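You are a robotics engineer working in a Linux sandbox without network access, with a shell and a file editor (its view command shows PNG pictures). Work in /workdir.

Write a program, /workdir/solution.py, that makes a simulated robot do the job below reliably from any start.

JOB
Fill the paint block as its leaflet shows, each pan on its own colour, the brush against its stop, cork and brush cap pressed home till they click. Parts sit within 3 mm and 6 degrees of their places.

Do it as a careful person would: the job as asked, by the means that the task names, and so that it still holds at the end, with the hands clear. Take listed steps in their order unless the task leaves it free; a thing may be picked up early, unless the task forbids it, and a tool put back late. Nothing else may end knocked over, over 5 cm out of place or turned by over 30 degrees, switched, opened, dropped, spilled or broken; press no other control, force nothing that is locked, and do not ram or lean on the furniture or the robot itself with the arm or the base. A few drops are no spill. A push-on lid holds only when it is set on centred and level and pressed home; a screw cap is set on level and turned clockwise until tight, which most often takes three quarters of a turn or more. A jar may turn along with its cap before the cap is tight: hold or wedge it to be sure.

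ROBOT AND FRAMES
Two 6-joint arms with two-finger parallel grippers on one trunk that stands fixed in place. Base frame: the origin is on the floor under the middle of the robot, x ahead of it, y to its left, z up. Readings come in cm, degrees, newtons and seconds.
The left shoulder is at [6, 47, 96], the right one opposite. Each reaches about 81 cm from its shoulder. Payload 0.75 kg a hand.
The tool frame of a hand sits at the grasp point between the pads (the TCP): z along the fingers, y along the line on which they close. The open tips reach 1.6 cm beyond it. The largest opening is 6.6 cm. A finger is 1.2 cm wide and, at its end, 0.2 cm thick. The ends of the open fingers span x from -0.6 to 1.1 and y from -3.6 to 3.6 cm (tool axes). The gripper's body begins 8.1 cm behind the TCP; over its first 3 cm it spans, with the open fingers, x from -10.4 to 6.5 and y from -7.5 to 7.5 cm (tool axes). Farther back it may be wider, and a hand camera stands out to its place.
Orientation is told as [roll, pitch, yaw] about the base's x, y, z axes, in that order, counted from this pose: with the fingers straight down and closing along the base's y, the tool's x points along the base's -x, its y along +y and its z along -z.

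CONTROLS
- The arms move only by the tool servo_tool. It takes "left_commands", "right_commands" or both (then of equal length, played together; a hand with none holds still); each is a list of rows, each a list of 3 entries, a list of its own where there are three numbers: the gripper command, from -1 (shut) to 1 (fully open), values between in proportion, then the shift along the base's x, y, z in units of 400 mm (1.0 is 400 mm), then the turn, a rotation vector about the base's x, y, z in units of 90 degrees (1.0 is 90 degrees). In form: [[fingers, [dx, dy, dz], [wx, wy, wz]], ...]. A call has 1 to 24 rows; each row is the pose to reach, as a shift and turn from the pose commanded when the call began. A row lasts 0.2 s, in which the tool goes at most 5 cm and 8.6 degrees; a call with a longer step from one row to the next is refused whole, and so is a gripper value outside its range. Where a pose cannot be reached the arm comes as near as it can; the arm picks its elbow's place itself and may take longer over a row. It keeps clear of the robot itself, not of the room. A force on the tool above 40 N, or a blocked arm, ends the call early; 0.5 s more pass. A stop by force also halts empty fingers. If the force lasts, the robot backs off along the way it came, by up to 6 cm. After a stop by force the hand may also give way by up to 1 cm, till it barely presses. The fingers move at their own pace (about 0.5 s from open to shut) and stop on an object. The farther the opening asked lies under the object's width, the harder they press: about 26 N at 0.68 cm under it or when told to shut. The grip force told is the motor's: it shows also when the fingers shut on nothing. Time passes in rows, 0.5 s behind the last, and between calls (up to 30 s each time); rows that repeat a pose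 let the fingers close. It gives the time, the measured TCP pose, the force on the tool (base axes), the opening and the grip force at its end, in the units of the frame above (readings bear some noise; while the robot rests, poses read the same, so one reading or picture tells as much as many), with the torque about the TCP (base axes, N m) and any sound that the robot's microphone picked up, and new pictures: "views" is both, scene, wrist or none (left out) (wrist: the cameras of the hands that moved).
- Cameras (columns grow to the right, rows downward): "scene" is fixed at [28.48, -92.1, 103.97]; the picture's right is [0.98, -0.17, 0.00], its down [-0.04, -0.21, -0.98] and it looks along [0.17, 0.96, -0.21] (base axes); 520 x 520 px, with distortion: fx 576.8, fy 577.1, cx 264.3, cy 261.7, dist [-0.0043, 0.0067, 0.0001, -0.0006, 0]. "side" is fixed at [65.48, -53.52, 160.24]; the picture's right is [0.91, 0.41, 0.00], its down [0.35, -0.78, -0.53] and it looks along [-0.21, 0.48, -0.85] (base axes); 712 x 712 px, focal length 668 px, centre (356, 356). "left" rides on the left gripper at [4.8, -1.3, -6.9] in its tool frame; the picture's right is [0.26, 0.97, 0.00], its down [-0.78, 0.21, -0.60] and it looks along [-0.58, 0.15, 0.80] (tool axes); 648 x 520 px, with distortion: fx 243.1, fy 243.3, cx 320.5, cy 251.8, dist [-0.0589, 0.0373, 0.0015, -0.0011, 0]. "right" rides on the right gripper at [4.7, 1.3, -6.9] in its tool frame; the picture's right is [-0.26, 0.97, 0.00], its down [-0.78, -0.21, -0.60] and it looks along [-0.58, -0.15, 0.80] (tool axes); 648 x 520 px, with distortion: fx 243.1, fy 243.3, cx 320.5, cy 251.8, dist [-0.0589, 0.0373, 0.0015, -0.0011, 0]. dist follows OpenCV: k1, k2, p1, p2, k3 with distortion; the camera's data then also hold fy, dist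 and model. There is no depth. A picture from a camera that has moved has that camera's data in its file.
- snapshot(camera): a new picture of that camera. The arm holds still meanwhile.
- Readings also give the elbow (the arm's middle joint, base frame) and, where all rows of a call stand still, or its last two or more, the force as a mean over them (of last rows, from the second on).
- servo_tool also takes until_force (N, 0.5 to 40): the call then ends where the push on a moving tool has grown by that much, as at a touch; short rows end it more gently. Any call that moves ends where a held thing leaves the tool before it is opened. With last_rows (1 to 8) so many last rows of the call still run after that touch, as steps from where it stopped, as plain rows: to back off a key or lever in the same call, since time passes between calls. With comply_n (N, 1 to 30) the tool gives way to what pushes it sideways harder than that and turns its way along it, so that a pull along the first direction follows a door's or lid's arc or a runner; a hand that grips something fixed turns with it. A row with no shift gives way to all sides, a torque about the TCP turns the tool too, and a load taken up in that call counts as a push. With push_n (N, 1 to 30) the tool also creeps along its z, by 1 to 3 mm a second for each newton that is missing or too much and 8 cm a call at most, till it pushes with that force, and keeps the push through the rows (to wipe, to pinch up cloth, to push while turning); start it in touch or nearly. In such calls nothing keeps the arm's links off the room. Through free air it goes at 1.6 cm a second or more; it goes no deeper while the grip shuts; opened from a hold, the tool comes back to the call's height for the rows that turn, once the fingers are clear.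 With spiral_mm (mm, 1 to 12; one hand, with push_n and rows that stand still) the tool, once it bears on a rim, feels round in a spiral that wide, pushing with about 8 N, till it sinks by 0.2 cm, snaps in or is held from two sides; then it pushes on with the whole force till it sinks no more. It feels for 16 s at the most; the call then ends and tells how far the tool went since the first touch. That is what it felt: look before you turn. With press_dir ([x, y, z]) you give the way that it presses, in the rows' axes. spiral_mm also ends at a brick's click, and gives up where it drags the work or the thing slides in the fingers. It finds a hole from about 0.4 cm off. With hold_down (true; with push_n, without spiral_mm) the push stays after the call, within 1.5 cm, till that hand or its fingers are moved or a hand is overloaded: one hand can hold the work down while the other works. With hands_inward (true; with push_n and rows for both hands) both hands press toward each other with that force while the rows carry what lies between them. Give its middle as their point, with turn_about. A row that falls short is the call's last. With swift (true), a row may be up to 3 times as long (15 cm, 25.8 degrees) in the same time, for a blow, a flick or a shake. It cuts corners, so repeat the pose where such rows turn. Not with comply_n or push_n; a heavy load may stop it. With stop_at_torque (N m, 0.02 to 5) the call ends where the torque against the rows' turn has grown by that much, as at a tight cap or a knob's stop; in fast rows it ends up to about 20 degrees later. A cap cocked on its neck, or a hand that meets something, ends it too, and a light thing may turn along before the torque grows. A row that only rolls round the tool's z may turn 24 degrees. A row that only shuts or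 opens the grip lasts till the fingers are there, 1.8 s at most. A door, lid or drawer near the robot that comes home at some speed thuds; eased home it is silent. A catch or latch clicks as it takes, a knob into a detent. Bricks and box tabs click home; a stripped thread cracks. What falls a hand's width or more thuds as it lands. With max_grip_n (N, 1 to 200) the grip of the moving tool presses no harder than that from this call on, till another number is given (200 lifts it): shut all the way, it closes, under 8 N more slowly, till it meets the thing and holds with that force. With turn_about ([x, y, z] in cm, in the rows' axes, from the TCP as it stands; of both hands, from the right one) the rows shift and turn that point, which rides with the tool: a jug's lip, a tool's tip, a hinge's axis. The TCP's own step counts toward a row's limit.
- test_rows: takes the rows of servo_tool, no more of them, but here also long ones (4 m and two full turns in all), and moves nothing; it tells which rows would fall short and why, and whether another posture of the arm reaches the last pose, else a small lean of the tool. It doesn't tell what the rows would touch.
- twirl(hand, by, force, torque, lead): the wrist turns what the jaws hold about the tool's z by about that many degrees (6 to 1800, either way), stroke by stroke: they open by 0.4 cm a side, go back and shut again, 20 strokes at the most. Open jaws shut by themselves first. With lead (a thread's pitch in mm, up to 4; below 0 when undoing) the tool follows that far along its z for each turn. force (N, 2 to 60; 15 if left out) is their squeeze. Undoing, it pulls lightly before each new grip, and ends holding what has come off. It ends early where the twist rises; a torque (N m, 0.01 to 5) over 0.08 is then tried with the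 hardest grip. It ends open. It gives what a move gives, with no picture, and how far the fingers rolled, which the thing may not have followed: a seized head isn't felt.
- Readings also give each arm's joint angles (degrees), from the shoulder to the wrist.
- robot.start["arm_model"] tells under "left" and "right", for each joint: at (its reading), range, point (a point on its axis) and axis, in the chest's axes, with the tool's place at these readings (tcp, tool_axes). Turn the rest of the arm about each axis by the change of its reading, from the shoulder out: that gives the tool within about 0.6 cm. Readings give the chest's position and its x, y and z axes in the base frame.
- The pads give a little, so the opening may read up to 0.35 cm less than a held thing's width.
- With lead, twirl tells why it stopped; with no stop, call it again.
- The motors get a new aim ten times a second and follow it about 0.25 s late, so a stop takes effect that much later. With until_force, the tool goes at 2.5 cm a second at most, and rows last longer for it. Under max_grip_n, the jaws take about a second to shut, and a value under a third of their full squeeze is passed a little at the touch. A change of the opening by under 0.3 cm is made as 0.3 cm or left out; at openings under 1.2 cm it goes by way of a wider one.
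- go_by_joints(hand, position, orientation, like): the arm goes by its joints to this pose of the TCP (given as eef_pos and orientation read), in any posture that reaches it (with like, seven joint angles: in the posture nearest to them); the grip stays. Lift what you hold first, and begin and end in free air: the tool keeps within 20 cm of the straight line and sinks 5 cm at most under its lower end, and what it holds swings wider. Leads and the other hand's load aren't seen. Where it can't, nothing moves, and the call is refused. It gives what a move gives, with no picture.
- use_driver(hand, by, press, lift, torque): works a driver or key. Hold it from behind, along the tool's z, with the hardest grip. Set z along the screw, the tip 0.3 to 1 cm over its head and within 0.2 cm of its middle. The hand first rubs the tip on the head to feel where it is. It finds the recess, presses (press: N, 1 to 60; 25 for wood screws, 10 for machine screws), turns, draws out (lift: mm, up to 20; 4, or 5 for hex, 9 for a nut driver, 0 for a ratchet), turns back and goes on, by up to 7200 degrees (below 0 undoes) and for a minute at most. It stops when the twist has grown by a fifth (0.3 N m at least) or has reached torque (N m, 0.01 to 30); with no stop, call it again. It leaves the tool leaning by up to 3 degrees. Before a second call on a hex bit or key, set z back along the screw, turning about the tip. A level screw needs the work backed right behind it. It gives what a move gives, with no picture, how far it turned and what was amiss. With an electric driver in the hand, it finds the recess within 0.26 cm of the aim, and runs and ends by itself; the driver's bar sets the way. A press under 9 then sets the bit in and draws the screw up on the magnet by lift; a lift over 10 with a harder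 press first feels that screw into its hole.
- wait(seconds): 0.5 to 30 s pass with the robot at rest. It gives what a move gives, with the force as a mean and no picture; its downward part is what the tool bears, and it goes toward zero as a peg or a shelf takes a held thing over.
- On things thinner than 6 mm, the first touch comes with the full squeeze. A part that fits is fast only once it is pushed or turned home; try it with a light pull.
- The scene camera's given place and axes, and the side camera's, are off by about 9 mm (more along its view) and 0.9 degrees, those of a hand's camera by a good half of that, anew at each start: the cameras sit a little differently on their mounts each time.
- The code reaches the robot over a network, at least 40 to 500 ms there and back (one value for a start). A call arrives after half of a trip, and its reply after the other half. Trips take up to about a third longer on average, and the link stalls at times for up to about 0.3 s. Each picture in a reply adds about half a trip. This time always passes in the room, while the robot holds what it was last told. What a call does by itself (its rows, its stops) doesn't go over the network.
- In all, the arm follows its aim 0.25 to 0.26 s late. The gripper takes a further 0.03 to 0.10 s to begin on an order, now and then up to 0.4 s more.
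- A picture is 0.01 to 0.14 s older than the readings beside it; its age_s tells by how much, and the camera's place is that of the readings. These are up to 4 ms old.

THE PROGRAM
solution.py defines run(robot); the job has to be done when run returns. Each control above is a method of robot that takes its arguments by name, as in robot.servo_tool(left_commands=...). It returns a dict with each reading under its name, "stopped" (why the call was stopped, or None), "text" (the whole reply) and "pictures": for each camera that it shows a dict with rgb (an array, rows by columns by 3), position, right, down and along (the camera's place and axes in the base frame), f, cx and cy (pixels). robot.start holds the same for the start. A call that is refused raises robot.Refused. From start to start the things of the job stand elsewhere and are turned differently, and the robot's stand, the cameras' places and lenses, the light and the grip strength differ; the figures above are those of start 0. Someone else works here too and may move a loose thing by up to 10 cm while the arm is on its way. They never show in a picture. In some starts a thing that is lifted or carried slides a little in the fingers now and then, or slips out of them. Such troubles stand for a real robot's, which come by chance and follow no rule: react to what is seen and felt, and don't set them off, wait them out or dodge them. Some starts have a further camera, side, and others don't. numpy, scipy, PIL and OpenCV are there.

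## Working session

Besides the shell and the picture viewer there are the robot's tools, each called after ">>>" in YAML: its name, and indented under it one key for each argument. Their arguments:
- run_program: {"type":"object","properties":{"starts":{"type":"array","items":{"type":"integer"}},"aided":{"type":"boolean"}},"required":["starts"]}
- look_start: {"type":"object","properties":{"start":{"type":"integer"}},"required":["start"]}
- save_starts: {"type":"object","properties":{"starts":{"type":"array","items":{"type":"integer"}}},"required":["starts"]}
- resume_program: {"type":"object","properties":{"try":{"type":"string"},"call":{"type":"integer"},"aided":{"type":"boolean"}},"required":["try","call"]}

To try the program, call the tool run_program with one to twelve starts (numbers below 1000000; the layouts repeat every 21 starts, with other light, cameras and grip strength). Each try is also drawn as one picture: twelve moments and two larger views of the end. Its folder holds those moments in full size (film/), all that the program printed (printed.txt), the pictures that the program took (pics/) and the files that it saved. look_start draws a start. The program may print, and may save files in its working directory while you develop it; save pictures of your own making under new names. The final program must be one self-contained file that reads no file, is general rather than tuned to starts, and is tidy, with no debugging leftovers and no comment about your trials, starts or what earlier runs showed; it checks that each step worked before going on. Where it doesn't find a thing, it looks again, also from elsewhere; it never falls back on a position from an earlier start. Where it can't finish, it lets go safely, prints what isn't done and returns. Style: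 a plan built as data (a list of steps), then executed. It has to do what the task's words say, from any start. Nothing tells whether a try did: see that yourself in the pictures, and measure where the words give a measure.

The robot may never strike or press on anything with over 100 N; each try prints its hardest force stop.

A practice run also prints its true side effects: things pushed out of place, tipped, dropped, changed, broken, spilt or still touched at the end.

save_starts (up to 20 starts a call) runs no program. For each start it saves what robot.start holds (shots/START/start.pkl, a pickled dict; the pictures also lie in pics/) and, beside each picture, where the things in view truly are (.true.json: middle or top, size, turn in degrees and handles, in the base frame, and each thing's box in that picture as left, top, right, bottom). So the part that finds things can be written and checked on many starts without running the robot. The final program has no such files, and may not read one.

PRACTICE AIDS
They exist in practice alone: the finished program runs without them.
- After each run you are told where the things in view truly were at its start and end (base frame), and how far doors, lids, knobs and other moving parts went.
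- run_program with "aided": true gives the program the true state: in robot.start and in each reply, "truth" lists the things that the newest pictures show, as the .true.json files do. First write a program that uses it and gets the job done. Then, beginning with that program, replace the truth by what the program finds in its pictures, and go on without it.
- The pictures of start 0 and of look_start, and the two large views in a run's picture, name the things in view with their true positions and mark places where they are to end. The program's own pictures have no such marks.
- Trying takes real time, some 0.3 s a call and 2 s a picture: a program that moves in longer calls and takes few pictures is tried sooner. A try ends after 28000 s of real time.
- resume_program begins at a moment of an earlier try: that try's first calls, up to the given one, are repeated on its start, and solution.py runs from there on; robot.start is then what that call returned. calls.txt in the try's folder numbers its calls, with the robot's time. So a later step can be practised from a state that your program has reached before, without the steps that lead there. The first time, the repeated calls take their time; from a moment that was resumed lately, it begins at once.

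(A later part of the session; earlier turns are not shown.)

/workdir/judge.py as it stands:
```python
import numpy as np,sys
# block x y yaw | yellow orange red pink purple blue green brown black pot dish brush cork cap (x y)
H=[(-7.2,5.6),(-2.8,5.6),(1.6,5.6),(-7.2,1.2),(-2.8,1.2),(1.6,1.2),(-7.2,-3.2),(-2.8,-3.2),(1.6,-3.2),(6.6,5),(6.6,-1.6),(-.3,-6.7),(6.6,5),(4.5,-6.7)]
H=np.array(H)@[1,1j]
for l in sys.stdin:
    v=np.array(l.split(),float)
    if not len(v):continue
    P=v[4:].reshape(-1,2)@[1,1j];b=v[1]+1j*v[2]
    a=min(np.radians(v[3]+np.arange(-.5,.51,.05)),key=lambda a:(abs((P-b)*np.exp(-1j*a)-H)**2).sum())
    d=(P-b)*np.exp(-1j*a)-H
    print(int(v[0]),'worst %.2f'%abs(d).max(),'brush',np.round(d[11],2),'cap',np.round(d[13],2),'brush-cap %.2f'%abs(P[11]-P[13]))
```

>>> run_program:
  starts: [142,143,144,145,146,147,148,149,150,151,152,153]

```text
start 142: the program ran to its end; ended at 659 s after 262 calls; force stops 0; side effects: none; picture: runs/038_start142/film.png
truly, at the start (base frame, cm): paint block middle [58.9, -15.1, 75.3], turned -91.0 degrees; yellow paint pan middle [48.5, 8.9, 74.8], turned -170.0 degrees; orange paint pan middle [65.0, 15.7, 74.8], turned -21.0 degrees; red paint pan middle [45.7, -3.3, 74.8], turned -52.0 degrees; pink paint pan middle [53.1, 0.8, 74.8], turned -151.0 degrees; purple paint pan middle [42.2, 18.0, 74.8], turned -74.0 degrees; blue paint pan middle [55.0, 9.5, 74.8], turned -161.0 degrees; green paint pan middle [44.4, -9.6, 74.8], turned 39.0 degrees; brown paint pan middle [40.7, 9.3, 74.8], turned 175.0 degrees; black paint pan middle [57.0, 15.6, 74.8], turned 114.0 degrees; teal water pot middle [37.4, -31.5, 76.1], turned 30.0 degrees; white mixing dish middle [37.0, -2.7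, 74.9], turned -33.0 degrees; pocket brush middle [44.6, -23.3, 75.2], turned 18.0 degrees; cork stopper middle [51.8, -43.5, 75.1], turned 32.0 degrees; brass brush cap middle [59.9, -37.1, 74.6], turned -167.0 degrees; brush rest middle [44.2, -21.8, 74.6], turned -72.0 degrees
truly, at the end (base frame, cm): paint block middle [46.6, -4.7, 75.3], turned -94.0 degrees; yellow paint pan middle [52.6, 2.1, 75.7], turned -173.0 degrees; orange paint pan middle [52.4, -2.4, 75.7], turned -40.0 degrees; red paint pan middle [52.0, -6.7, 75.7], turned -63.0 degrees; pink paint pan middle [48.3, 2.4, 75.7], turned -154.0 degrees; purple paint pan middle [48.0, -2.0, 75.7], turned -94.0 degrees; blue paint pan middle [47.7, -6.4, 75.7], turned -176.0 degrees; green paint pan middle [43.9, 2.6, 75.7], turned 37.0 degrees; brown paint pan middle [43.5, -1.7, 75.7], turned 170.0 degrees; black paint pan middle [43.3, -6.1, 75.7], turned 90.0 degrees; teal water pot middle [51.1, -11.7, 77.0], turned 42.0 degrees; white mixing dish middle [44.6, -11.2, 75.8], turned -35.0 degrees; pocket brush middle [40.0, -4.0, 76.2], turned 176.0 degrees; cork stopper middle [51.1, -11.7, 79.3], turned 66.0 degrees; brass brush cap middle [39.6, -8.8, 76.2], turned -4.0 degrees; flax quill middle [32.2, 39.4, 75.2], turned 180.0 degrees
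the paint block is filled

start 143: the program ran to its end; ended at 551 s after 221 calls; force stops 0; side effects: none; picture: runs/038_start143/film.png
truly, at the start (base frame, cm): paint block middle [56.7, 0.4, 75.3], turned -86.0 degrees; yellow paint pan middle [51.0, 24.3, 74.8], turned -61.0 degrees; orange paint pan middle [68.2, 32.4, 74.8], turned -68.0 degrees; red paint pan middle [48.7, 18.0, 74.8], turned -23.0 degrees; pink paint pan middle [61.9, 20.7, 74.8], turned -176.0 degrees; purple paint pan middle [45.5, 34.1, 74.8], turned -12.0 degrees; blue paint pan middle [60.0, 26.1, 74.8], turned 22.0 degrees; green paint pan middle [54.3, 18.8, 74.8], turned 164.0 degrees; brown paint pan middle [39.9, 23.0, 74.8], turned -106.0 degrees; black paint pan middle [43.0, 29.0, 74.8], turned -123.0 degrees; teal water pot middle [59.4, -14.8, 76.1], turned 69.0 degrees; white mixing dish middle [42.7, 10.0, 74.9], turned -68.0 degrees; pocket brush middle [40.8, -16.3, 75.2], turned -8.0 degrees; cork stopper middle [71.2, -24.2, 75.1], turned 111.0 degrees; brass brush cap middle [58.6, -26.9, 74.6], turned 103.0 degrees; brush rest middle [41.1, -14.8, 74.6], turned -98.0 degrees
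truly, at the end (base frame, cm): paint block middle [45.4, 4.3, 75.3], turned -86.0 degrees; yellow paint pan middle [50.5, 11.8, 75.7], turned -69.0 degrees; orange paint pan middle [50.7, 7.5, 75.7], turned -96.0 degrees; red paint pan middle [51.0, 3.1, 75.7], turned -33.0 degrees; pink paint pan middle [46.1, 11.6, 75.7], turned 167.0 degrees; purple paint pan middle [46.3, 7.2, 75.7], turned -38.0 degrees; blue paint pan middle [46.6, 2.8, 75.7], turned -4.0 degrees; green paint pan middle [41.7, 11.4, 75.7], turned 148.0 degrees; brown paint pan middle [42.0, 6.9, 75.7], turned -119.0 degrees; black paint pan middle [42.3, 2.5, 75.7], turned -148.0 degrees; teal water pot middle [50.7, -2.0, 77.0], turned 84.0 degrees; white mixing dish middle [44.1, -2.3, 75.8], turned -87.0 degrees; pocket brush middle [38.7, 4.3, 76.2], turned -176.0 degrees; cork stopper middle [50.7, -2.0, 79.3], turned 137.0 degrees; brass brush cap middle [39.0, -0.5, 76.2], turned 3.0 degrees; flax quill middle [32.2, 54.3, 75.2], turned 180.0 degrees
the paint block is filled

start 144: the program ran to its end; ended at 545 s after 218 calls; force stops 0; side effects: none; picture: runs/038_start144/film.png
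truly, at the start (base frame, cm): paint block middle [53.2, 1.8, 75.3], turned 168.0 degrees; yellow paint pan middle [49.1, 24.3, 74.8], turned -76.0 degrees; orange paint pan middle [63.8, 31.0, 74.8], turned 16.0 degrees; red paint pan middle [46.6, 16.6, 74.8], turned 136.0 degrees; pink paint pan middle [66.0, 20.1, 74.8], turned -12.0 degrees; purple paint pan middle [39.9, 33.9, 74.8], turned 114.0 degrees; blue paint pan middle [59.8, 15.7, 74.8], turned 50.0 degrees; green paint pan middle [54.3, 16.4, 74.8], turned -70.0 degrees; brown paint pan middle [41.2, 23.6, 74.8], turned -53.0 degrees; black paint pan middle [50.6, 30.8, 74.8], turned -71.0 degrees; teal water pot middle [36.6, -14.5, 76.1], turned -57.0 degrees; white mixing dish middle [54.3, -33.9, 74.9], turned -172.0 degrees; pocket brush middle [44.5, -18.1, 75.2], turned -2.0 degrees; cork stopper middle [60.2, -26.2, 75.1], turned 72.0 degrees; brass brush cap middle [59.3, -14.3, 74.6], turned 65.0 degrees; brush rest middle [44.6, -16.6, 74.6], turned -92.0 degrees
truly, at the end (base frame, cm): paint block middle [45.9, 1.6, 75.3], turned -100.0 degrees; yellow paint pan middle [52.7, 7.7, 75.7], turned -89.0 degrees; orange paint pan middle [52.0, 3.4, 75.7], turned -12.0 degrees; red paint pan middle [51.2, -1.0, 75.7], turned 146.0 degrees; pink paint pan middle [48.3, 8.6, 75.7], turned -30.0 degrees; purple paint pan middle [47.6, 4.2, 75.7], turned 90.0 degrees; blue paint pan middle [46.8, -0.2, 75.7], turned 31.0 degrees; green paint pan middle [44.0, 9.2, 75.7], turned -92.0 degrees; brown paint pan middle [43.3, 4.9, 75.7], turned -68.0 degrees; black paint pan middle [42.5, 0.6, 75.7], turned -102.0 degrees; teal water pot middle [49.6, -5.8, 77.0], turned -70.0 degrees; white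 mixing dish middle [43.2, -4.6, 75.8], turned -138.0 degrees; pocket brush middle [39.4, 3.2, 76.2], turned -11.0 degrees; cork stopper middle [49.6, -5.8, 79.3], turned 94.0 degrees; brass brush cap middle [38.5, -1.6, 76.2], turned 170.0 degrees; iris leaf quill middle [28.2, 54.3, 75.2], turned 0.0 degrees
the paint block is filled

start 145: the program ran to its end; ended at 550 s after 215 calls; force stops 0; side effects: none; picture: runs/038_start145/film.png
truly, at the start (base frame, cm): paint block middle [51.0, -1.6, 75.3], turned -98.0 degrees; yellow paint pan middle [59.6, 24.1, 74.8], turned -2.0 degrees; orange paint pan middle [49.3, 20.4, 74.8], turned 118.0 degrees; red paint pan middle [42.1, 13.9, 74.8], turned 10.0 degrees; pink paint pan middle [57.9, 14.4, 74.8], turned -93.0 degrees; purple paint pan middle [43.2, 19.8, 74.8], turned 132.0 degrees; blue paint pan middle [54.9, 21.2, 74.8], turned -89.0 degrees; green paint pan middle [51.6, 14.2, 74.8], turned 7.0 degrees; brown paint pan middle [40.0, 27.0, 74.8], turned -21.0 degrees; black paint pan middle [58.8, 30.3, 74.8], turned -40.0 degrees; teal water pot middle [50.0, -39.1, 76.1], turned -60.0 degrees; white mixing dish middle [55.7, -18.4, 74.9], turned 152.0 degrees; pocket brush middle [41.0, -22.5, 75.2], turned 10.0 degrees; cork stopper middle [61.2, -34.0, 75.1], turned 155.0 degrees; brass brush cap middle [53.0, -27.1, 74.6], turned -53.0 degrees; brush rest middle [40.8, -21.0, 74.6], turned -80.0 degrees
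truly, at the end (base frame, cm): paint block middle [45.3, 2.3, 75.3], turned -99.0 degrees; yellow paint pan middle [51.9, 8.7, 75.7], turned -31.0 degrees; orange paint pan middle [51.3, 4.2, 75.7], turned 106.0 degrees; red paint pan middle [50.7, -0.1, 75.7], turned 25.0 degrees; pink paint pan middle [47.5, 9.3, 75.7], turned -104.0 degrees; purple paint pan middle [46.9, 4.9, 75.7], turned 122.0 degrees; blue paint pan middle [46.2, 0.6, 75.7], turned -111.0 degrees; green paint pan middle [43.1, 9.9, 75.7], turned 38.0 degrees; brown paint pan middle [42.5, 5.6, 75.7], turned -40.0 degrees; black paint pan middle [41.9, 1.3, 75.7], turned -95.0 degrees; teal water pot middle [49.3, -5.0, 77.0], turned -25.0 degrees; white mixing dish middle [42.7, -4.0, 75.8], turned -179.0 degrees; pocket brush middle [38.7, 3.6, 76.2], turned -9.0 degrees; cork stopper middle [49.3, -5.0, 79.3], turned -174.0 degrees; brass brush cap middle [38.0, -1.2, 76.2], turned 171.0 degrees; iris leaf quill middle [28.2, 49.3, 75.2], turned 0.0 degrees
the paint block is filled

start 146: the program ran to its end; ended at 684 s after 249 calls; force stops 0; side effects: none; picture: runs/038_start146/film.png
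truly, at the start (base frame, cm): paint block middle [56.2, -7.0, 75.3], turned -90.0 degrees; yellow paint pan middle [45.0, 9.4, 74.8], turned -75.0 degrees; orange paint pan middle [57.6, 20.0, 74.8], turned -93.0 degrees; red paint pan middle [37.6, -7.1, 74.8], turned -178.0 degrees; pink paint pan middle [62.2, 9.8, 74.8], turned -109.0 degrees; purple paint pan middle [44.5, 20.5, 74.8], turned 137.0 degrees; blue paint pan middle [63.8, 17.8, 74.8], turned -129.0 degrees; green paint pan middle [56.0, 9.0, 74.8], turned 164.0 degrees; brown paint pan middle [42.2, 3.3, 74.8], turned -102.0 degrees; black paint pan middle [47.5, 14.9, 74.8], turned -118.0 degrees; teal water pot middle [66.1, -38.3, 76.1], turned -123.0 degrees; white mixing dish middle [60.7, -27.6, 74.9], turned 40.0 degrees; pocket brush middle [40.2, -21.0, 75.2], turned -11.0 degrees; cork stopper middle [40.6, -33.6, 75.1], turned 60.0 degrees; brass brush cap middle [50.4, -38.0, 74.6], turned -146.0 degrees; brush rest middle [40.6, -19.5, 74.6], turned -101.0 degrees
truly, at the end (base frame, cm): paint block middle [46.1, -0.9, 75.3], turned -92.0 degrees; yellow paint pan middle [51.9, 6.2, 75.7], turned -73.0 degrees; orange paint pan middle [51.8, 1.8, 75.7], turned -110.0 degrees; red paint pan middle [51.6, -2.6, 75.7], turned -175.0 degrees; pink paint pan middle [47.5, 6.2, 75.7], turned -121.0 degrees; purple paint pan middle [47.4, 1.9, 75.7], turned 124.0 degrees; blue paint pan middle [47.3, -2.5, 75.7], turned -153.0 degrees; green paint pan middle [43.1, 6.4, 75.7], turned 164.0 degrees; brown paint pan middle [42.9, 2.0, 75.7], turned -102.0 degrees; black paint pan middle [42.8, -2.4, 75.7], turned -134.0 degrees; teal water pot middle [50.8, -7.7, 77.0], turned -91.0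 degrees; white mixing dish middle [44.3, -7.4, 75.8], turned 76.0 degrees; pocket brush middle [39.4, -0.4, 76.2], turned -2.0 degrees; cork stopper middle [50.8, -7.7, 79.3], turned 82.0 degrees; brass brush cap middle [39.2, -5.2, 76.2], turned -2.0 degrees; iris leaf quill middle [28.2, 44.3, 75.2], turned 0.0 degrees
the paint block is filled

start 147: the program ran to its end; ended at 614 s after 248 calls; force stops 0; side effects: none; picture: runs/038_start147/film.png
truly, at the start (base frame, cm): paint block middle [55.0, -7.1, 75.3], turned -98.0 degrees; yellow paint pan middle [53.0, 24.3, 74.8], turned 145.0 degrees; orange paint pan middle [52.5, 17.6, 74.8], turned -84.0 degrees; red paint pan middle [39.5, -6.5, 74.8], turned 55.0 degrees; pink paint pan middle [62.1, 12.1, 74.8], turned -113.0 degrees; purple paint pan middle [40.6, 25.5, 74.8], turned -78.0 degrees; blue paint pan middle [60.5, 17.3, 74.8], turned 82.0 degrees; green paint pan middle [55.3, 8.4, 74.8], turned -90.0 degrees; brown paint pan middle [40.7, 12.9, 74.8], turned -21.0 degrees; black paint pan middle [42.4, 19.0, 74.8], turned -140.0 degrees; teal water pot middle [50.3, -43.4, 76.1], turned 66.0 degrees; white mixing dish middle [58.3, -32.1, 74.9], turned 167.0 degrees; pocket brush middle [40.9, -18.4, 75.2], turned -4.0 degrees; cork stopper middle [39.7, -30.3, 75.1], turned -80.0 degrees; brass brush cap middle [52.0, -22.1, 74.6], turned -27.0 degrees; brush rest middle [41.1, -16.9, 74.6], turned -94.0 degrees
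truly, at the end (base frame, cm): paint block middle [45.7, 1.9, 75.3], turned -100.0 degrees; yellow paint pan middle [52.4, 8.1, 75.7], turned 131.0 degrees; orange paint pan middle [51.7, 3.7, 75.7], turned -94.0 degrees; red paint pan middle [50.9, -0.6, 75.7], turned 11.0 degrees; pink paint pan middle [48.1, 8.9, 75.7], turned -123.0 degrees; purple paint pan middle [47.3, 4.5, 75.7], turned -72.0 degrees; blue paint pan middle [46.6, 0.2, 75.7], turned 62.0 degrees; green paint pan middle [43.7, 9.6, 75.7], turned -97.0 degrees; brown paint pan middle [43.0, 5.3, 75.7], turned -34.0 degrees; black paint pan middle [42.2, 0.9, 75.7], turned -152.0 degrees; teal water pot middle [49.5, -5.4, 77.0], turned 106.0 degrees; white mixing dish middle [43.0, -4.3, 75.8], turned -159.0 degrees; pocket brush middle [39.2, 3.3, 76.2], turned -10.0 degrees; cork stopper middle [49.5, -5.4, 79.3], turned -61.0 degrees; brass brush cap middle [38.3, -1.4, 76.2], turned 170.0 degrees; iris leaf quill middle [28.2, 44.3, 75.2], turned 0.0 degrees
the paint block is filled

start 148: the program ran to its end; ended at 578 s after 222 calls; force stops 0; side effects: none; picture: runs/038_start148/film.png
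truly, at the start (base frame, cm): paint block middle [56.9, 0.4, 75.3], turned -91.0 degrees; yellow paint pan middle [55.4, 24.9, 74.8], turned 116.0 degrees; orange paint pan middle [58.1, 34.0, 74.8], turned -97.0 degrees; red paint pan middle [49.6, 23.9, 74.8], turned 52.0 degrees; pink paint pan middle [60.8, 17.4, 74.8], turned -88.0 degrees; purple paint pan middle [41.8, 34.5, 74.8], turned 74.0 degrees; blue paint pan middle [67.2, 28.4, 74.8], turned -102.0 degrees; green paint pan middle [39.3, 9.0, 74.8], turned -91.0 degrees; brown paint pan middle [43.4, 15.4, 74.8], turned 12.0 degrees; black paint pan middle [46.9, 32.5, 74.8], turned -91.0 degrees; teal water pot middle [63.7, -16.7, 76.1], turned 148.0 degrees; white mixing dish middle [68.2, -27.1, 74.9], turned -29.0 degrees; pocket brush middle [42.3, -16.7, 75.2], turned -14.0 degrees; cork stopper middle [43.3, -28.5, 75.1], turned 99.0 degrees; brass brush cap middle [51.5, -15.1, 74.6], turned 65.0 degrees; brush rest middle [42.7, -15.3, 74.6], turned -104.0 degrees
truly, at the end (base frame, cm): paint block middle [45.8, 2.8, 75.3], turned -90.0 degrees; yellow paint pan middle [51.4, 10.1, 75.7], turned 100.0 degrees; orange paint pan middle [51.5, 5.7, 75.7], turned -124.0 degrees; red paint pan middle [51.4, 1.3, 75.7], turned 34.0 degrees; pink paint pan middle [47.0, 10.1, 75.7], turned -86.0 degrees; purple paint pan middle [47.0, 5.7, 75.7], turned 47.0 degrees; blue paint pan middle [47.0, 1.3, 75.7], turned -134.0 degrees; green paint pan middle [42.6, 10.1, 75.7], turned -77.0 degrees; brown paint pan middle [42.6, 5.7, 75.7], turned 44.0 degrees; black paint pan middle [42.6, 1.3, 75.7], turned -113.0 degrees; teal water pot middle [50.7, -3.8, 77.0], turned 165.0 degrees;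 white mixing dish middle [44.2, -3.8, 75.8], turned -9.0 degrees; pocket brush middle [39.1, 3.2, 76.2], turned -1.0 degrees; cork stopper middle [50.7, -3.8, 79.3], turned 118.0 degrees; brass brush cap middle [39.0, -1.7, 76.2], turned 179.0 degrees; iris leaf quill middle [28.2, 54.3, 75.2], turned 0.0 degrees
the paint block is filled

start 149: the program ran to its end; ended at 549 s after 216 calls; force stops 0; side effects: none; picture: runs/038_start149/film.png
truly, at the start (base frame, cm): paint block middle [54.9, 2.8, 75.3], turned -97.0 degrees; yellow paint pan middle [64.8, 24.2, 74.8], turned -123.0 degrees; orange paint pan middle [58.7, 31.1, 74.8], turned -81.0 degrees; red paint pan middle [59.4, 16.9, 74.8], turned -11.0 degrees; pink paint pan middle [64.6, 17.5, 74.8], turned -90.0 degrees; purple paint pan middle [40.1, 30.2, 74.8], turned -93.0 degrees; blue paint pan middle [53.2, 27.2, 74.8], turned -100.0 degrees; green paint pan middle [52.2, 17.9, 74.8], turned -171.0 degrees; brown paint pan middle [39.8, 14.4, 74.8], turned -54.0 degrees; black paint pan middle [40.6, 21.2, 74.8], turned 78.0 degrees; teal water pot middle [41.2, 4.5, 76.1], turned -1.0 degrees; white mixing dish middle [54.1, -17.2, 74.9], turned -109.0 degrees; pocket brush middle [45.2, -17.3, 75.2], turned 28.0 degrees; cork stopper middle [60.9, -28.6, 75.1], turned 19.0 degrees; brass brush cap middle [43.7, -28.1, 74.6], turned -133.0 degrees; brush rest middle [44.6, -16.0, 74.6], turned -62.0 degrees
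truly, at the end (base frame, cm): paint block middle [45.8, 0.9, 75.3], turned -97.0 degrees; yellow paint pan middle [52.2, 7.5, 75.7], turned -143.0 degrees; orange paint pan middle [51.7, 3.1, 75.7], turned -108.0 degrees; red paint pan middle [51.2, -1.3, 75.7], turned -29.0 degrees; pink paint pan middle [47.8, 8.0, 75.7], turned -106.0 degrees; purple paint pan middle [47.3, 3.6, 75.7], turned -113.0 degrees; blue paint pan middle [46.7, -0.8, 75.7], turned -128.0 degrees; green paint pan middle [43.5, 8.5, 75.7], turned 175.0 degrees; brown paint pan middle [42.9, 4.2, 75.7], turned -50.0 degrees; black paint pan middle [42.4, -0.2, 75.7], turned 62.0 degrees; teal water pot middle [50.0, -6.2, 77.0], turned -13.0 degrees; white mixing dish middle [43.4, -5.4, 75.8], turned -73.0 degrees; pocket brush middle [39.1, 2.0, 76.2], turned -7.0 degrees; cork stopper middle [50.0, -6.2, 79.3], turned 43.0 degrees; brass brush cap middle [38.5, -2.8, 76.2], turned 173.0 degrees; iris leaf quill middle [28.2, 54.3, 75.2], turned 0.0 degrees
the paint block is filled

start 150: the program ran to its end; ended at 609 s after 225 calls; force stops 0; side effects: none; picture: runs/038_start150/film.png
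truly, at the start (base frame, cm): paint block middle [58.6, 0.6, 75.3], turned -89.0 degrees; yellow paint pan middle [59.8, 15.7, 74.8], turned -81.0 degrees; orange paint pan middle [70.7, 32.8, 74.8], turned 2.0 degrees; red paint pan middle [46.3, 17.6, 74.8], turned -179.0 degrees; pink paint pan middle [64.5, 24.1, 74.8], turned -60.0 degrees; purple paint pan middle [51.2, 26.4, 74.8], turned -25.0 degrees; blue paint pan middle [45.9, 27.1, 74.8], turned -108.0 degrees; green paint pan middle [44.9, 11.4, 74.8], turned -71.0 degrees; brown paint pan middle [41.1, 22.2, 74.8], turned 85.0 degrees; black paint pan middle [51.2, 35.9, 74.8], turned 8.0 degrees; teal water pot middle [43.3, 4.9, 76.1], turned 142.0 degrees; white mixing dish middle [47.4, -30.8, 74.9], turned 108.0 degrees; pocket brush middle [42.0, -18.1, 75.2], turned 12.0 degrees; cork stopper middle [61.5, -31.4, 75.1], turned 61.0 degrees; brass brush cap middle [57.1, -16.9, 74.6], turned -35.0 degrees; brush rest middle [41.7, -16.7, 74.6], turned -78.0 degrees
truly, at the end (base frame, cm): paint block middle [46.1, 3.5, 75.3], turned -90.0 degrees; yellow paint pan middle [51.7, 10.8, 75.7], turned -89.0 degrees; orange paint pan middle [51.7, 6.4, 75.7], turned -7.0 degrees; red paint pan middle [51.7, 2.0, 75.7], turned 173.0 degrees; pink paint pan middle [47.3, 10.8, 75.7], turned -70.0 degrees; purple paint pan middle [47.3, 6.4, 75.7], turned -45.0 degrees; blue paint pan middle [47.3, 2.0, 75.7], turned -129.0 degrees; green paint pan middle [42.9, 10.8, 75.7], turned -73.0 degrees; brown paint pan middle [42.9, 6.3, 75.7], turned 72.0 degrees; black paint pan middle [42.9, 2.0, 75.7], turned -49.0 degrees; teal water pot middle [51.1, -3.1, 77.0], turned 128.0 degrees; white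 mixing dish middle [44.6, -3.0, 75.8], turned 145.0 degrees; pocket brush middle [39.4, 3.8, 76.2], turned 0.0 degrees; cork stopper middle [51.1, -3.1, 79.3], turned 89.0 degrees; brass brush cap middle [39.4, -1.0, 76.2], turned 0.0 degrees; flax quill middle [32.2, 54.3, 75.2], turned 180.0 degrees
the paint block is filled

start 151: the program ran to its end; ended at 608 s after 227 calls; force stops 0; side effects: none; picture: runs/038_start151/film.png
truly, at the start (base frame, cm): paint block middle [58.5, 3.7, 75.3], turned -87.0 degrees; yellow paint pan middle [63.5, 23.6, 74.8], turned 157.0 degrees; orange paint pan middle [62.1, 31.2, 74.8], turned -144.0 degrees; red paint pan middle [43.9, 15.6, 74.8], turned -120.0 degrees; pink paint pan middle [63.4, 18.0, 74.8], turned -171.0 degrees; purple paint pan middle [46.9, 21.5, 74.8], turned -95.0 degrees; blue paint pan middle [57.8, 24.5, 74.8], turned -110.0 degrees; green paint pan middle [52.1, 20.0, 74.8], turned -77.0 degrees; brown paint pan middle [44.7, 34.6, 74.8], turned -112.0 degrees; black paint pan middle [44.9, 26.9, 74.8], turned -88.0 degrees; teal water pot middle [59.5, -13.2, 76.1], turned -162.0 degrees; white mixing dish middle [43.0, 0.8, 74.9], turned 124.0 degrees; pocket brush middle [49.3, -14.7, 75.2], turned 25.0 degrees; cork stopper middle [63.8, -23.6, 75.1], turned -171.0 degrees; brass brush cap middle [40.6, -27.3, 74.6], turned 156.0 degrees; pine needle quill middle [43.6, 54.3, 75.2], turned 180.0 degrees
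truly, at the end (base frame, cm): paint block middle [45.8, 4.9, 75.3], turned -87.0 degrees; yellow paint pan middle [50.9, 12.4, 75.7], turned 140.0 degrees; orange paint pan middle [51.2, 8.1, 75.7], turned -170.0 degrees; red paint pan middle [51.5, 3.7, 75.7], turned -125.0 degrees; pink paint pan middle [46.6, 12.2, 75.7], turned 174.0 degrees; purple paint pan middle [46.8, 7.8, 75.7], turned -107.0 degrees; blue paint pan middle [47.0, 3.4, 75.7], turned -135.0 degrees; green paint pan middle [42.2, 12.0, 75.7], turned -91.0 degrees; brown paint pan middle [42.4, 7.6, 75.7], turned -133.0 degrees; black paint pan middle [42.6, 3.2, 75.7], turned -102.0 degrees; teal water pot middle [51.1, -1.4, 77.0], turned -150.0 degrees; white mixing dish middle [44.5, -1.7, 75.8], turned 130.0 degrees; pocket brush middle [39.0, 4.9, 76.2], turned 3.0 degrees; cork stopper middle [51.1, -1.4, 79.3], turned -148.0 degrees; brass brush cap middle [39.3, 0.1, 76.2], turned -177.0 degrees; iris leaf quill middle [28.2, 54.3, 75.2], turned 0.0 degrees
the paint block is filled

start 152: the program ran to its end; ended at 673 s after 236 calls; force stops 0; side effects: none; picture: runs/038_start152/film.png
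truly, at the start (base frame, cm): paint block middle [59.5, -2.5, 75.3], turned -89.0 degrees; yellow paint pan middle [59.3, 22.0, 74.8], turned -91.0 degrees; orange paint pan middle [72.4, 27.2, 74.8], turned -58.0 degrees; red paint pan middle [41.8, -1.6, 74.8], turned -8.0 degrees; pink paint pan middle [61.0, 13.3, 74.8], turned -91.0 degrees; purple paint pan middle [40.5, 23.2, 74.8], turned 104.0 degrees; blue paint pan middle [53.2, 19.7, 74.8], turned -150.0 degrees; green paint pan middle [53.6, 11.5, 74.8], turned -94.0 degrees; brown paint pan middle [43.1, 8.4, 74.8], turned -127.0 degrees; black paint pan middle [49.1, 29.0, 74.8], turned 35.0 degrees; teal water pot middle [41.5, -9.5, 76.1], turned -144.0 degrees; white mixing dish middle [54.6, -39.8, 74.9], turned -52.0 degrees; pocket brush middle [56.4, -27.8, 75.2], turned -2.0 degrees; cork stopper middle [71.5, -29.3, 75.1], turned -162.0 degrees; brass brush cap middle [44.5, -32.2, 74.6], turned -47.0 degrees
truly, at the end (base frame, cm): paint block middle [45.6, -1.3, 75.3], turned -89.0 degrees; yellow paint pan middle [51.0, 6.0, 75.7], turned -108.0 degrees; orange paint pan middle [51.2, 1.6, 75.7], turned -88.0 degrees; red paint pan middle [51.2, -2.8, 75.7], turned -6.0 degrees; pink paint pan middle [46.6, 5.9, 75.7], turned -106.0 degrees; purple paint pan middle [46.7, 1.5, 75.7], turned 90.0 degrees; blue paint pan middle [46.7, -2.9, 75.7], turned -172.0 degrees; green paint pan middle [42.2, 5.8, 75.7], turned -66.0 degrees; brown paint pan middle [42.3, 1.4, 75.7], turned -122.0 degrees; black paint pan middle [42.4, -3.0, 75.7], turned 5.0 degrees; teal water pot middle [50.7, -7.8, 77.0], turned -161.0 degrees; white mixing dish middle [44.1, -7.9, 75.8], turned -25.0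 degrees; pocket brush middle [38.9, -1.1, 76.2], turned 0.0 degrees; cork stopper middle [50.7, -7.8, 79.3], turned -137.0 degrees; brass brush cap middle [38.9, -5.9, 76.2], turned -180.0 degrees; flax quill middle [32.2, 49.3, 75.2], turned 180.0 degrees
the paint block is filled

start 153: the program ran to its end; ended at 600 s after 234 calls; force stops 0; side effects: none; picture: runs/038_start153/film.png
truly, at the start (base frame, cm): paint block middle [57.5, -6.7, 75.3], turned -92.0 degrees; yellow paint pan middle [50.8, 16.2, 74.8], turned -64.0 degrees; orange paint pan middle [58.7, 23.4, 74.8], turned -120.0 degrees; red paint pan middle [45.3, 15.7, 74.8], turned -175.0 degrees; pink paint pan middle [60.4, 7.5, 74.8], turned -96.0 degrees; purple paint pan middle [45.7, 25.4, 74.8], turned -51.0 degrees; blue paint pan middle [63.7, 17.2, 74.8], turned -69.0 degrees; green paint pan middle [42.7, 5.8, 74.8], turned -99.0 degrees; brown paint pan middle [37.7, 16.4, 74.8], turned -75.0 degrees; black paint pan middle [53.0, 24.6, 74.8], turned -21.0 degrees; teal water pot middle [66.2, -36.7, 76.1], turned -1.0 degrees; white mixing dish middle [40.7, -10.6, 74.9], turned 5.0 degrees; pocket brush middle [41.0, -23.2, 75.2], turned 9.0 degrees; cork stopper middle [53.8, -24.4, 75.1], turned 29.0 degrees; brass brush cap middle [46.1, -33.2, 74.6], turned -140.0 degrees; iris leaf quill middle [39.6, 44.3, 75.2], turned 0.0 degrees
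truly, at the end (base frame, cm): paint block middle [46.0, 1.8, 75.3], turned -95.0 degrees; yellow paint pan middle [52.1, 8.6, 75.7], turned -79.0 degrees; orange paint pan middle [51.7, 4.2, 75.7], turned -140.0 degrees; red paint pan middle [51.4, -0.2, 75.7], turned -173.0 degrees; pink paint pan middle [47.7, 8.9, 75.7], turned -102.0 degrees; purple paint pan middle [47.3, 4.5, 75.7], turned -49.0 degrees; blue paint pan middle [47.0, 0.2, 75.7], turned -91.0 degrees; green paint pan middle [43.3, 9.3, 75.7], turned -95.0 degrees; brown paint pan middle [43.0, 4.9, 75.7], turned -79.0 degrees; black paint pan middle [42.6, 0.5, 75.7], turned -47.0 degrees; teal water pot middle [50.4, -5.2, 77.0], turned 32.0 degrees; white mixing dish middle [43.9, -4.6, 75.8], turned -4.0 degrees; pocket brush middle [39.3, 2.7, 76.2], turned -5.0 degrees; cork stopper middle [50.4, -5.2, 79.3], turned 47.0 degrees; brass brush cap middle [38.9, -2.1, 76.2], turned -5.0 degrees; pine needle quill middle [35.8, 44.3, 75.2], turned 0.0 degrees
the paint block is filled
```

```bash
cd /workdir && python judge.py <<'E'
142 46.6 -4.7 -94 52.6 2.1 52.4 -2.4 52.0 -6.7 48.3 2.4 48.0 -2.0 47.7 -6.4 43.9 2.6 43.5 -1.7 43.3 -6.1 51.1 -11.7 44.6 -11.2 40.0 -4.0 51.1 -11.7 39.6 -8.8
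143 45.4 4.3 -86 50.5 11.8 50.7 7.5 51.0 3.1 46.1 11.6 46.3 7.2 46.6 2.8 41.7 11.4 42.0 6.9 42.3 2.5 50.7 -2.0 44.1 -2.3 38.7 4.3 50.7 -2.0 39.0 -0.5
144 45.9 1.6 -100 52.7 7.7 52.0 3.4 51.2 -1.0 48.3 8.6 47.6 4.2 46.8 -0.2 44.0 9.2 43.3 4.9 42.5 0.6 49.6 -5.8 43.2 -4.6 39.4 3.2 49.6 -5.8 38.5 -1.6
145 45.3 2.3 -99 51.9 8.7 51.3 4.2 50.7 -0.1 47.5 9.3 46.9 4.9 46.2 0.6 43.1 9.9 42.5 5.6 41.9 1.3 49.3 -5.0 42.7 -4.0 38.7 3.6 49.3 -5.0 38.0 -1.2
146 46.1 -0.9 -92 51.9 6.2 51.8 1.8 51.6 -2.6 47.5 6.2 47.4 1.9 47.3 -2.5 43.1 6.4 42.9 2.0 42.8 -2.4 50.8 -7.7 44.3 -7.4 39.4 -0.4 50.8 -7.7 39.2 -5.2
147 45.7 1.9 -100 52.4 8.1 51.7 3.7 50.9 -0.6 48.1 8.9 47.3 4.5 46.6 0.2 43.7 9.6 43.0 5.3 42.2 0.9 49.5 -5.4 43.0 -4.3 39.2 3.3 49.5 -5.4 38.3 -1.4
148 45.8 2.8 -90 51.4 10.1 51.5 5.7 51.4 1.3 47.0 10.1 47.0 5.7 47.0 1.3 42.6 10.1 42.6 5.7 42.6 1.3 50.7 -3.8 44.2 -3.8 39.1 3.2 50.7 -3.8 39.0 -1.7
149 45.8 0.9 -97 52.2 7.5 51.7 3.1 51.2 -1.3 47.8 8.0 47.3 3.6 46.7 -0.8 43.5 8.5 42.9 4.2 42.4 -0.2 50.0 -6.2 43.4 -5.4 39.1 2.0 50.0 -6.2 38.5 -2.8
150 46.1 3.5 -90 51.7 10.8 51.7 6.4 51.7 2.0 47.3 10.8 47.3 6.4 47.3 2.0 42.9 10.8 42.9 6.3 42.9 2.0 51.1 -3.1 44.6 -3.0 39.4 3.8 51.1 -3.1 39.4 -1.0
151 45.8 4.9 -87 50.9 12.4 51.2 8.1 51.5 3.7 46.6 12.2 46.8 7.8 47.0 3.4 42.2 12.0 42.4 7.6 42.6 3.2 51.1 -1.4 44.5 -1.7 39.0 4.9 51.1 -1.4 39.3 0.1
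152 45.6 -1.3 -89 51.0 6.0 51.2 1.6 51.2 -2.8 46.6 5.9 46.7 1.5 46.7 -2.9 42.2 5.8 42.3 1.4 42.4 -3.0 50.7 -7.8 44.1 -7.9 38.9 -1.1 50.7 -7.8 38.9 -5.9
153 46.0 1.8 -95 52.1 8.6 51.7 4.2 51.4 -0.2 47.7 8.9 47.3 4.5 47.0 0.2 43.3 9.3 43.0 4.9 42.6 0.5 50.4 -5.2 43.9 -4.6 39.3 2.7 50.4 -5.2 38.9 -2.1
E
for s in $(seq 142 153); do echo "== $s"; cat runs/038_start$s/printed.txt; grep -i "snap\|click\|thud\|left the tool\|slip" runs/038_start$s/calls.txt | cut -c1-200; done
```

```text
142 worst 0.11 brush (0.05+0.07j) cap (0.07-0j) brush-cap 4.82
143 worst 0.14 brush (-0.11+0.01j) cap (-0.1+0.02j) brush-cap 4.81
144 worst 0.15 brush (-0.11+0.02j) cap (-0.03-0.01j) brush-cap 4.88
145 worst 0.11 brush (-0.01-0.02j) cap (0.04-0j) brush-cap 4.85
146 worst 0.10 brush (0.01-0.01j) cap (0.01-0.06j) brush-cap 4.80
147 worst 0.10 brush (0.01+0.06j) cap (-0.01-0.04j) brush-cap 4.79
148 worst 0.15 brush (-0.08-0j) cap (0.02-0.09j) brush-cap 4.90
149 worst 0.15 brush (-0.01-0.08j) cap (0.03-0.12j) brush-cap 4.84
150 worst 0.13 brush (-0.02+0j) cap (-0.02-0.02j) brush-cap 4.80
151 worst 0.11 brush (-0.06-0.09j) cap (-0.05-0.05j) brush-cap 4.81
152 worst 0.13 brush (-0.03+0.01j) cap (-0.03-0.09j) brush-cap 4.80
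153 worst 0.12 brush (-0.07-0.05j) cap (-0.05-0.07j) brush-cap 4.82
== 142
the paint block is filled
== 143
the paint block is filled
== 144
the paint block is filled
== 145
the paint block is filled
== 146
the paint block is filled
== 147
the paint block is filled
== 148
the paint block is filled
== 149
the paint block is filled
== 150
the paint block is filled
== 151
the paint block is filled
== 152
the paint block is filled
== 153
the paint block is filled
```

View /workdir/runs/038_start142/film.png

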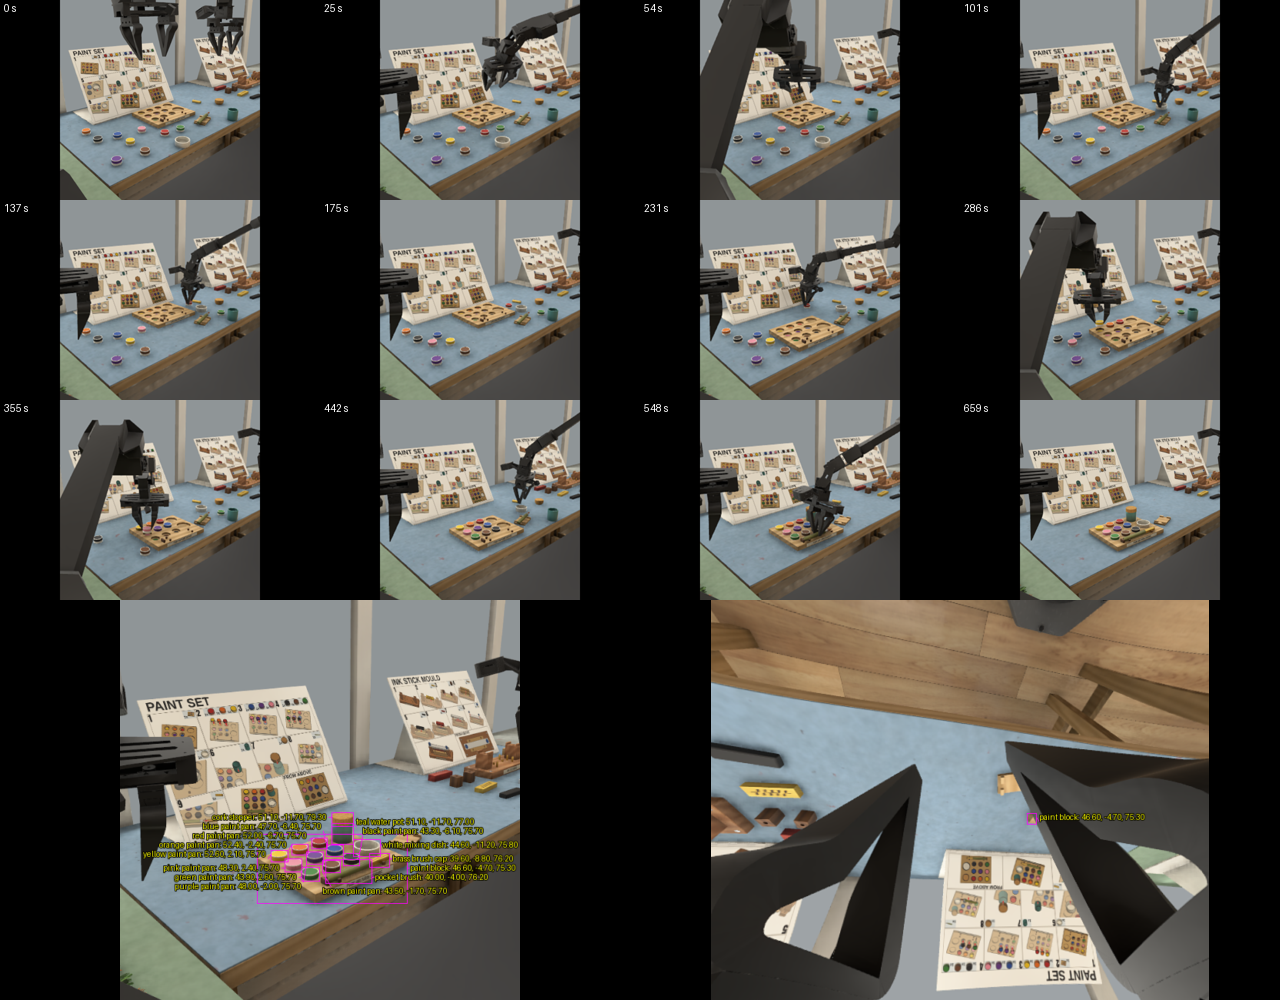

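```bash
cd /workdir && ls runs/038_start146 runs/038_start146/film | head -40; head -12 runs/038_start146/calls.txt | cut -c1-220; for s in $(seq 142 153); do echo "== $s $(wc -l < runs/038_start$s/calls.txt)"; cut -d' ' -f2- runs/038_start$s/calls.txt | grep -io "stopped.*\|heard.*\|refused.*" | cut -c1-100 | sort | uniq -c; done
```

```text
runs/038_start146:
calls.txt
film
film.png
pics
printed.txt
solution.py

runs/038_start146/film:
00_0s.png
01_23s.png
02_53s.png
03_103s.png
04_136s.png
05_176s.png
06_223s.png
07_285s.png
08_357s.png
09_450s.png
10_561s.png
11_684s.png
1 3.5 s servo_tool
2 6.2 s servo_tool
3 8.7 s servo_tool
4 11.8 s servo_tool
5 14.1 s servo_tool
6 18.3 s servo_tool
7 20.9 s servo_tool
8 23.5 s servo_tool
9 27.0 s servo_tool
10 29.3 s servo_tool
11 37.8 s servo_tool
12 41.2 s servo_tool
== 142 262
== 143 221
== 144 218
== 145 215
== 146 249
== 147 248
== 148 222
== 149 216
== 150 225
== 151 227
== 152 236
== 153 234
```

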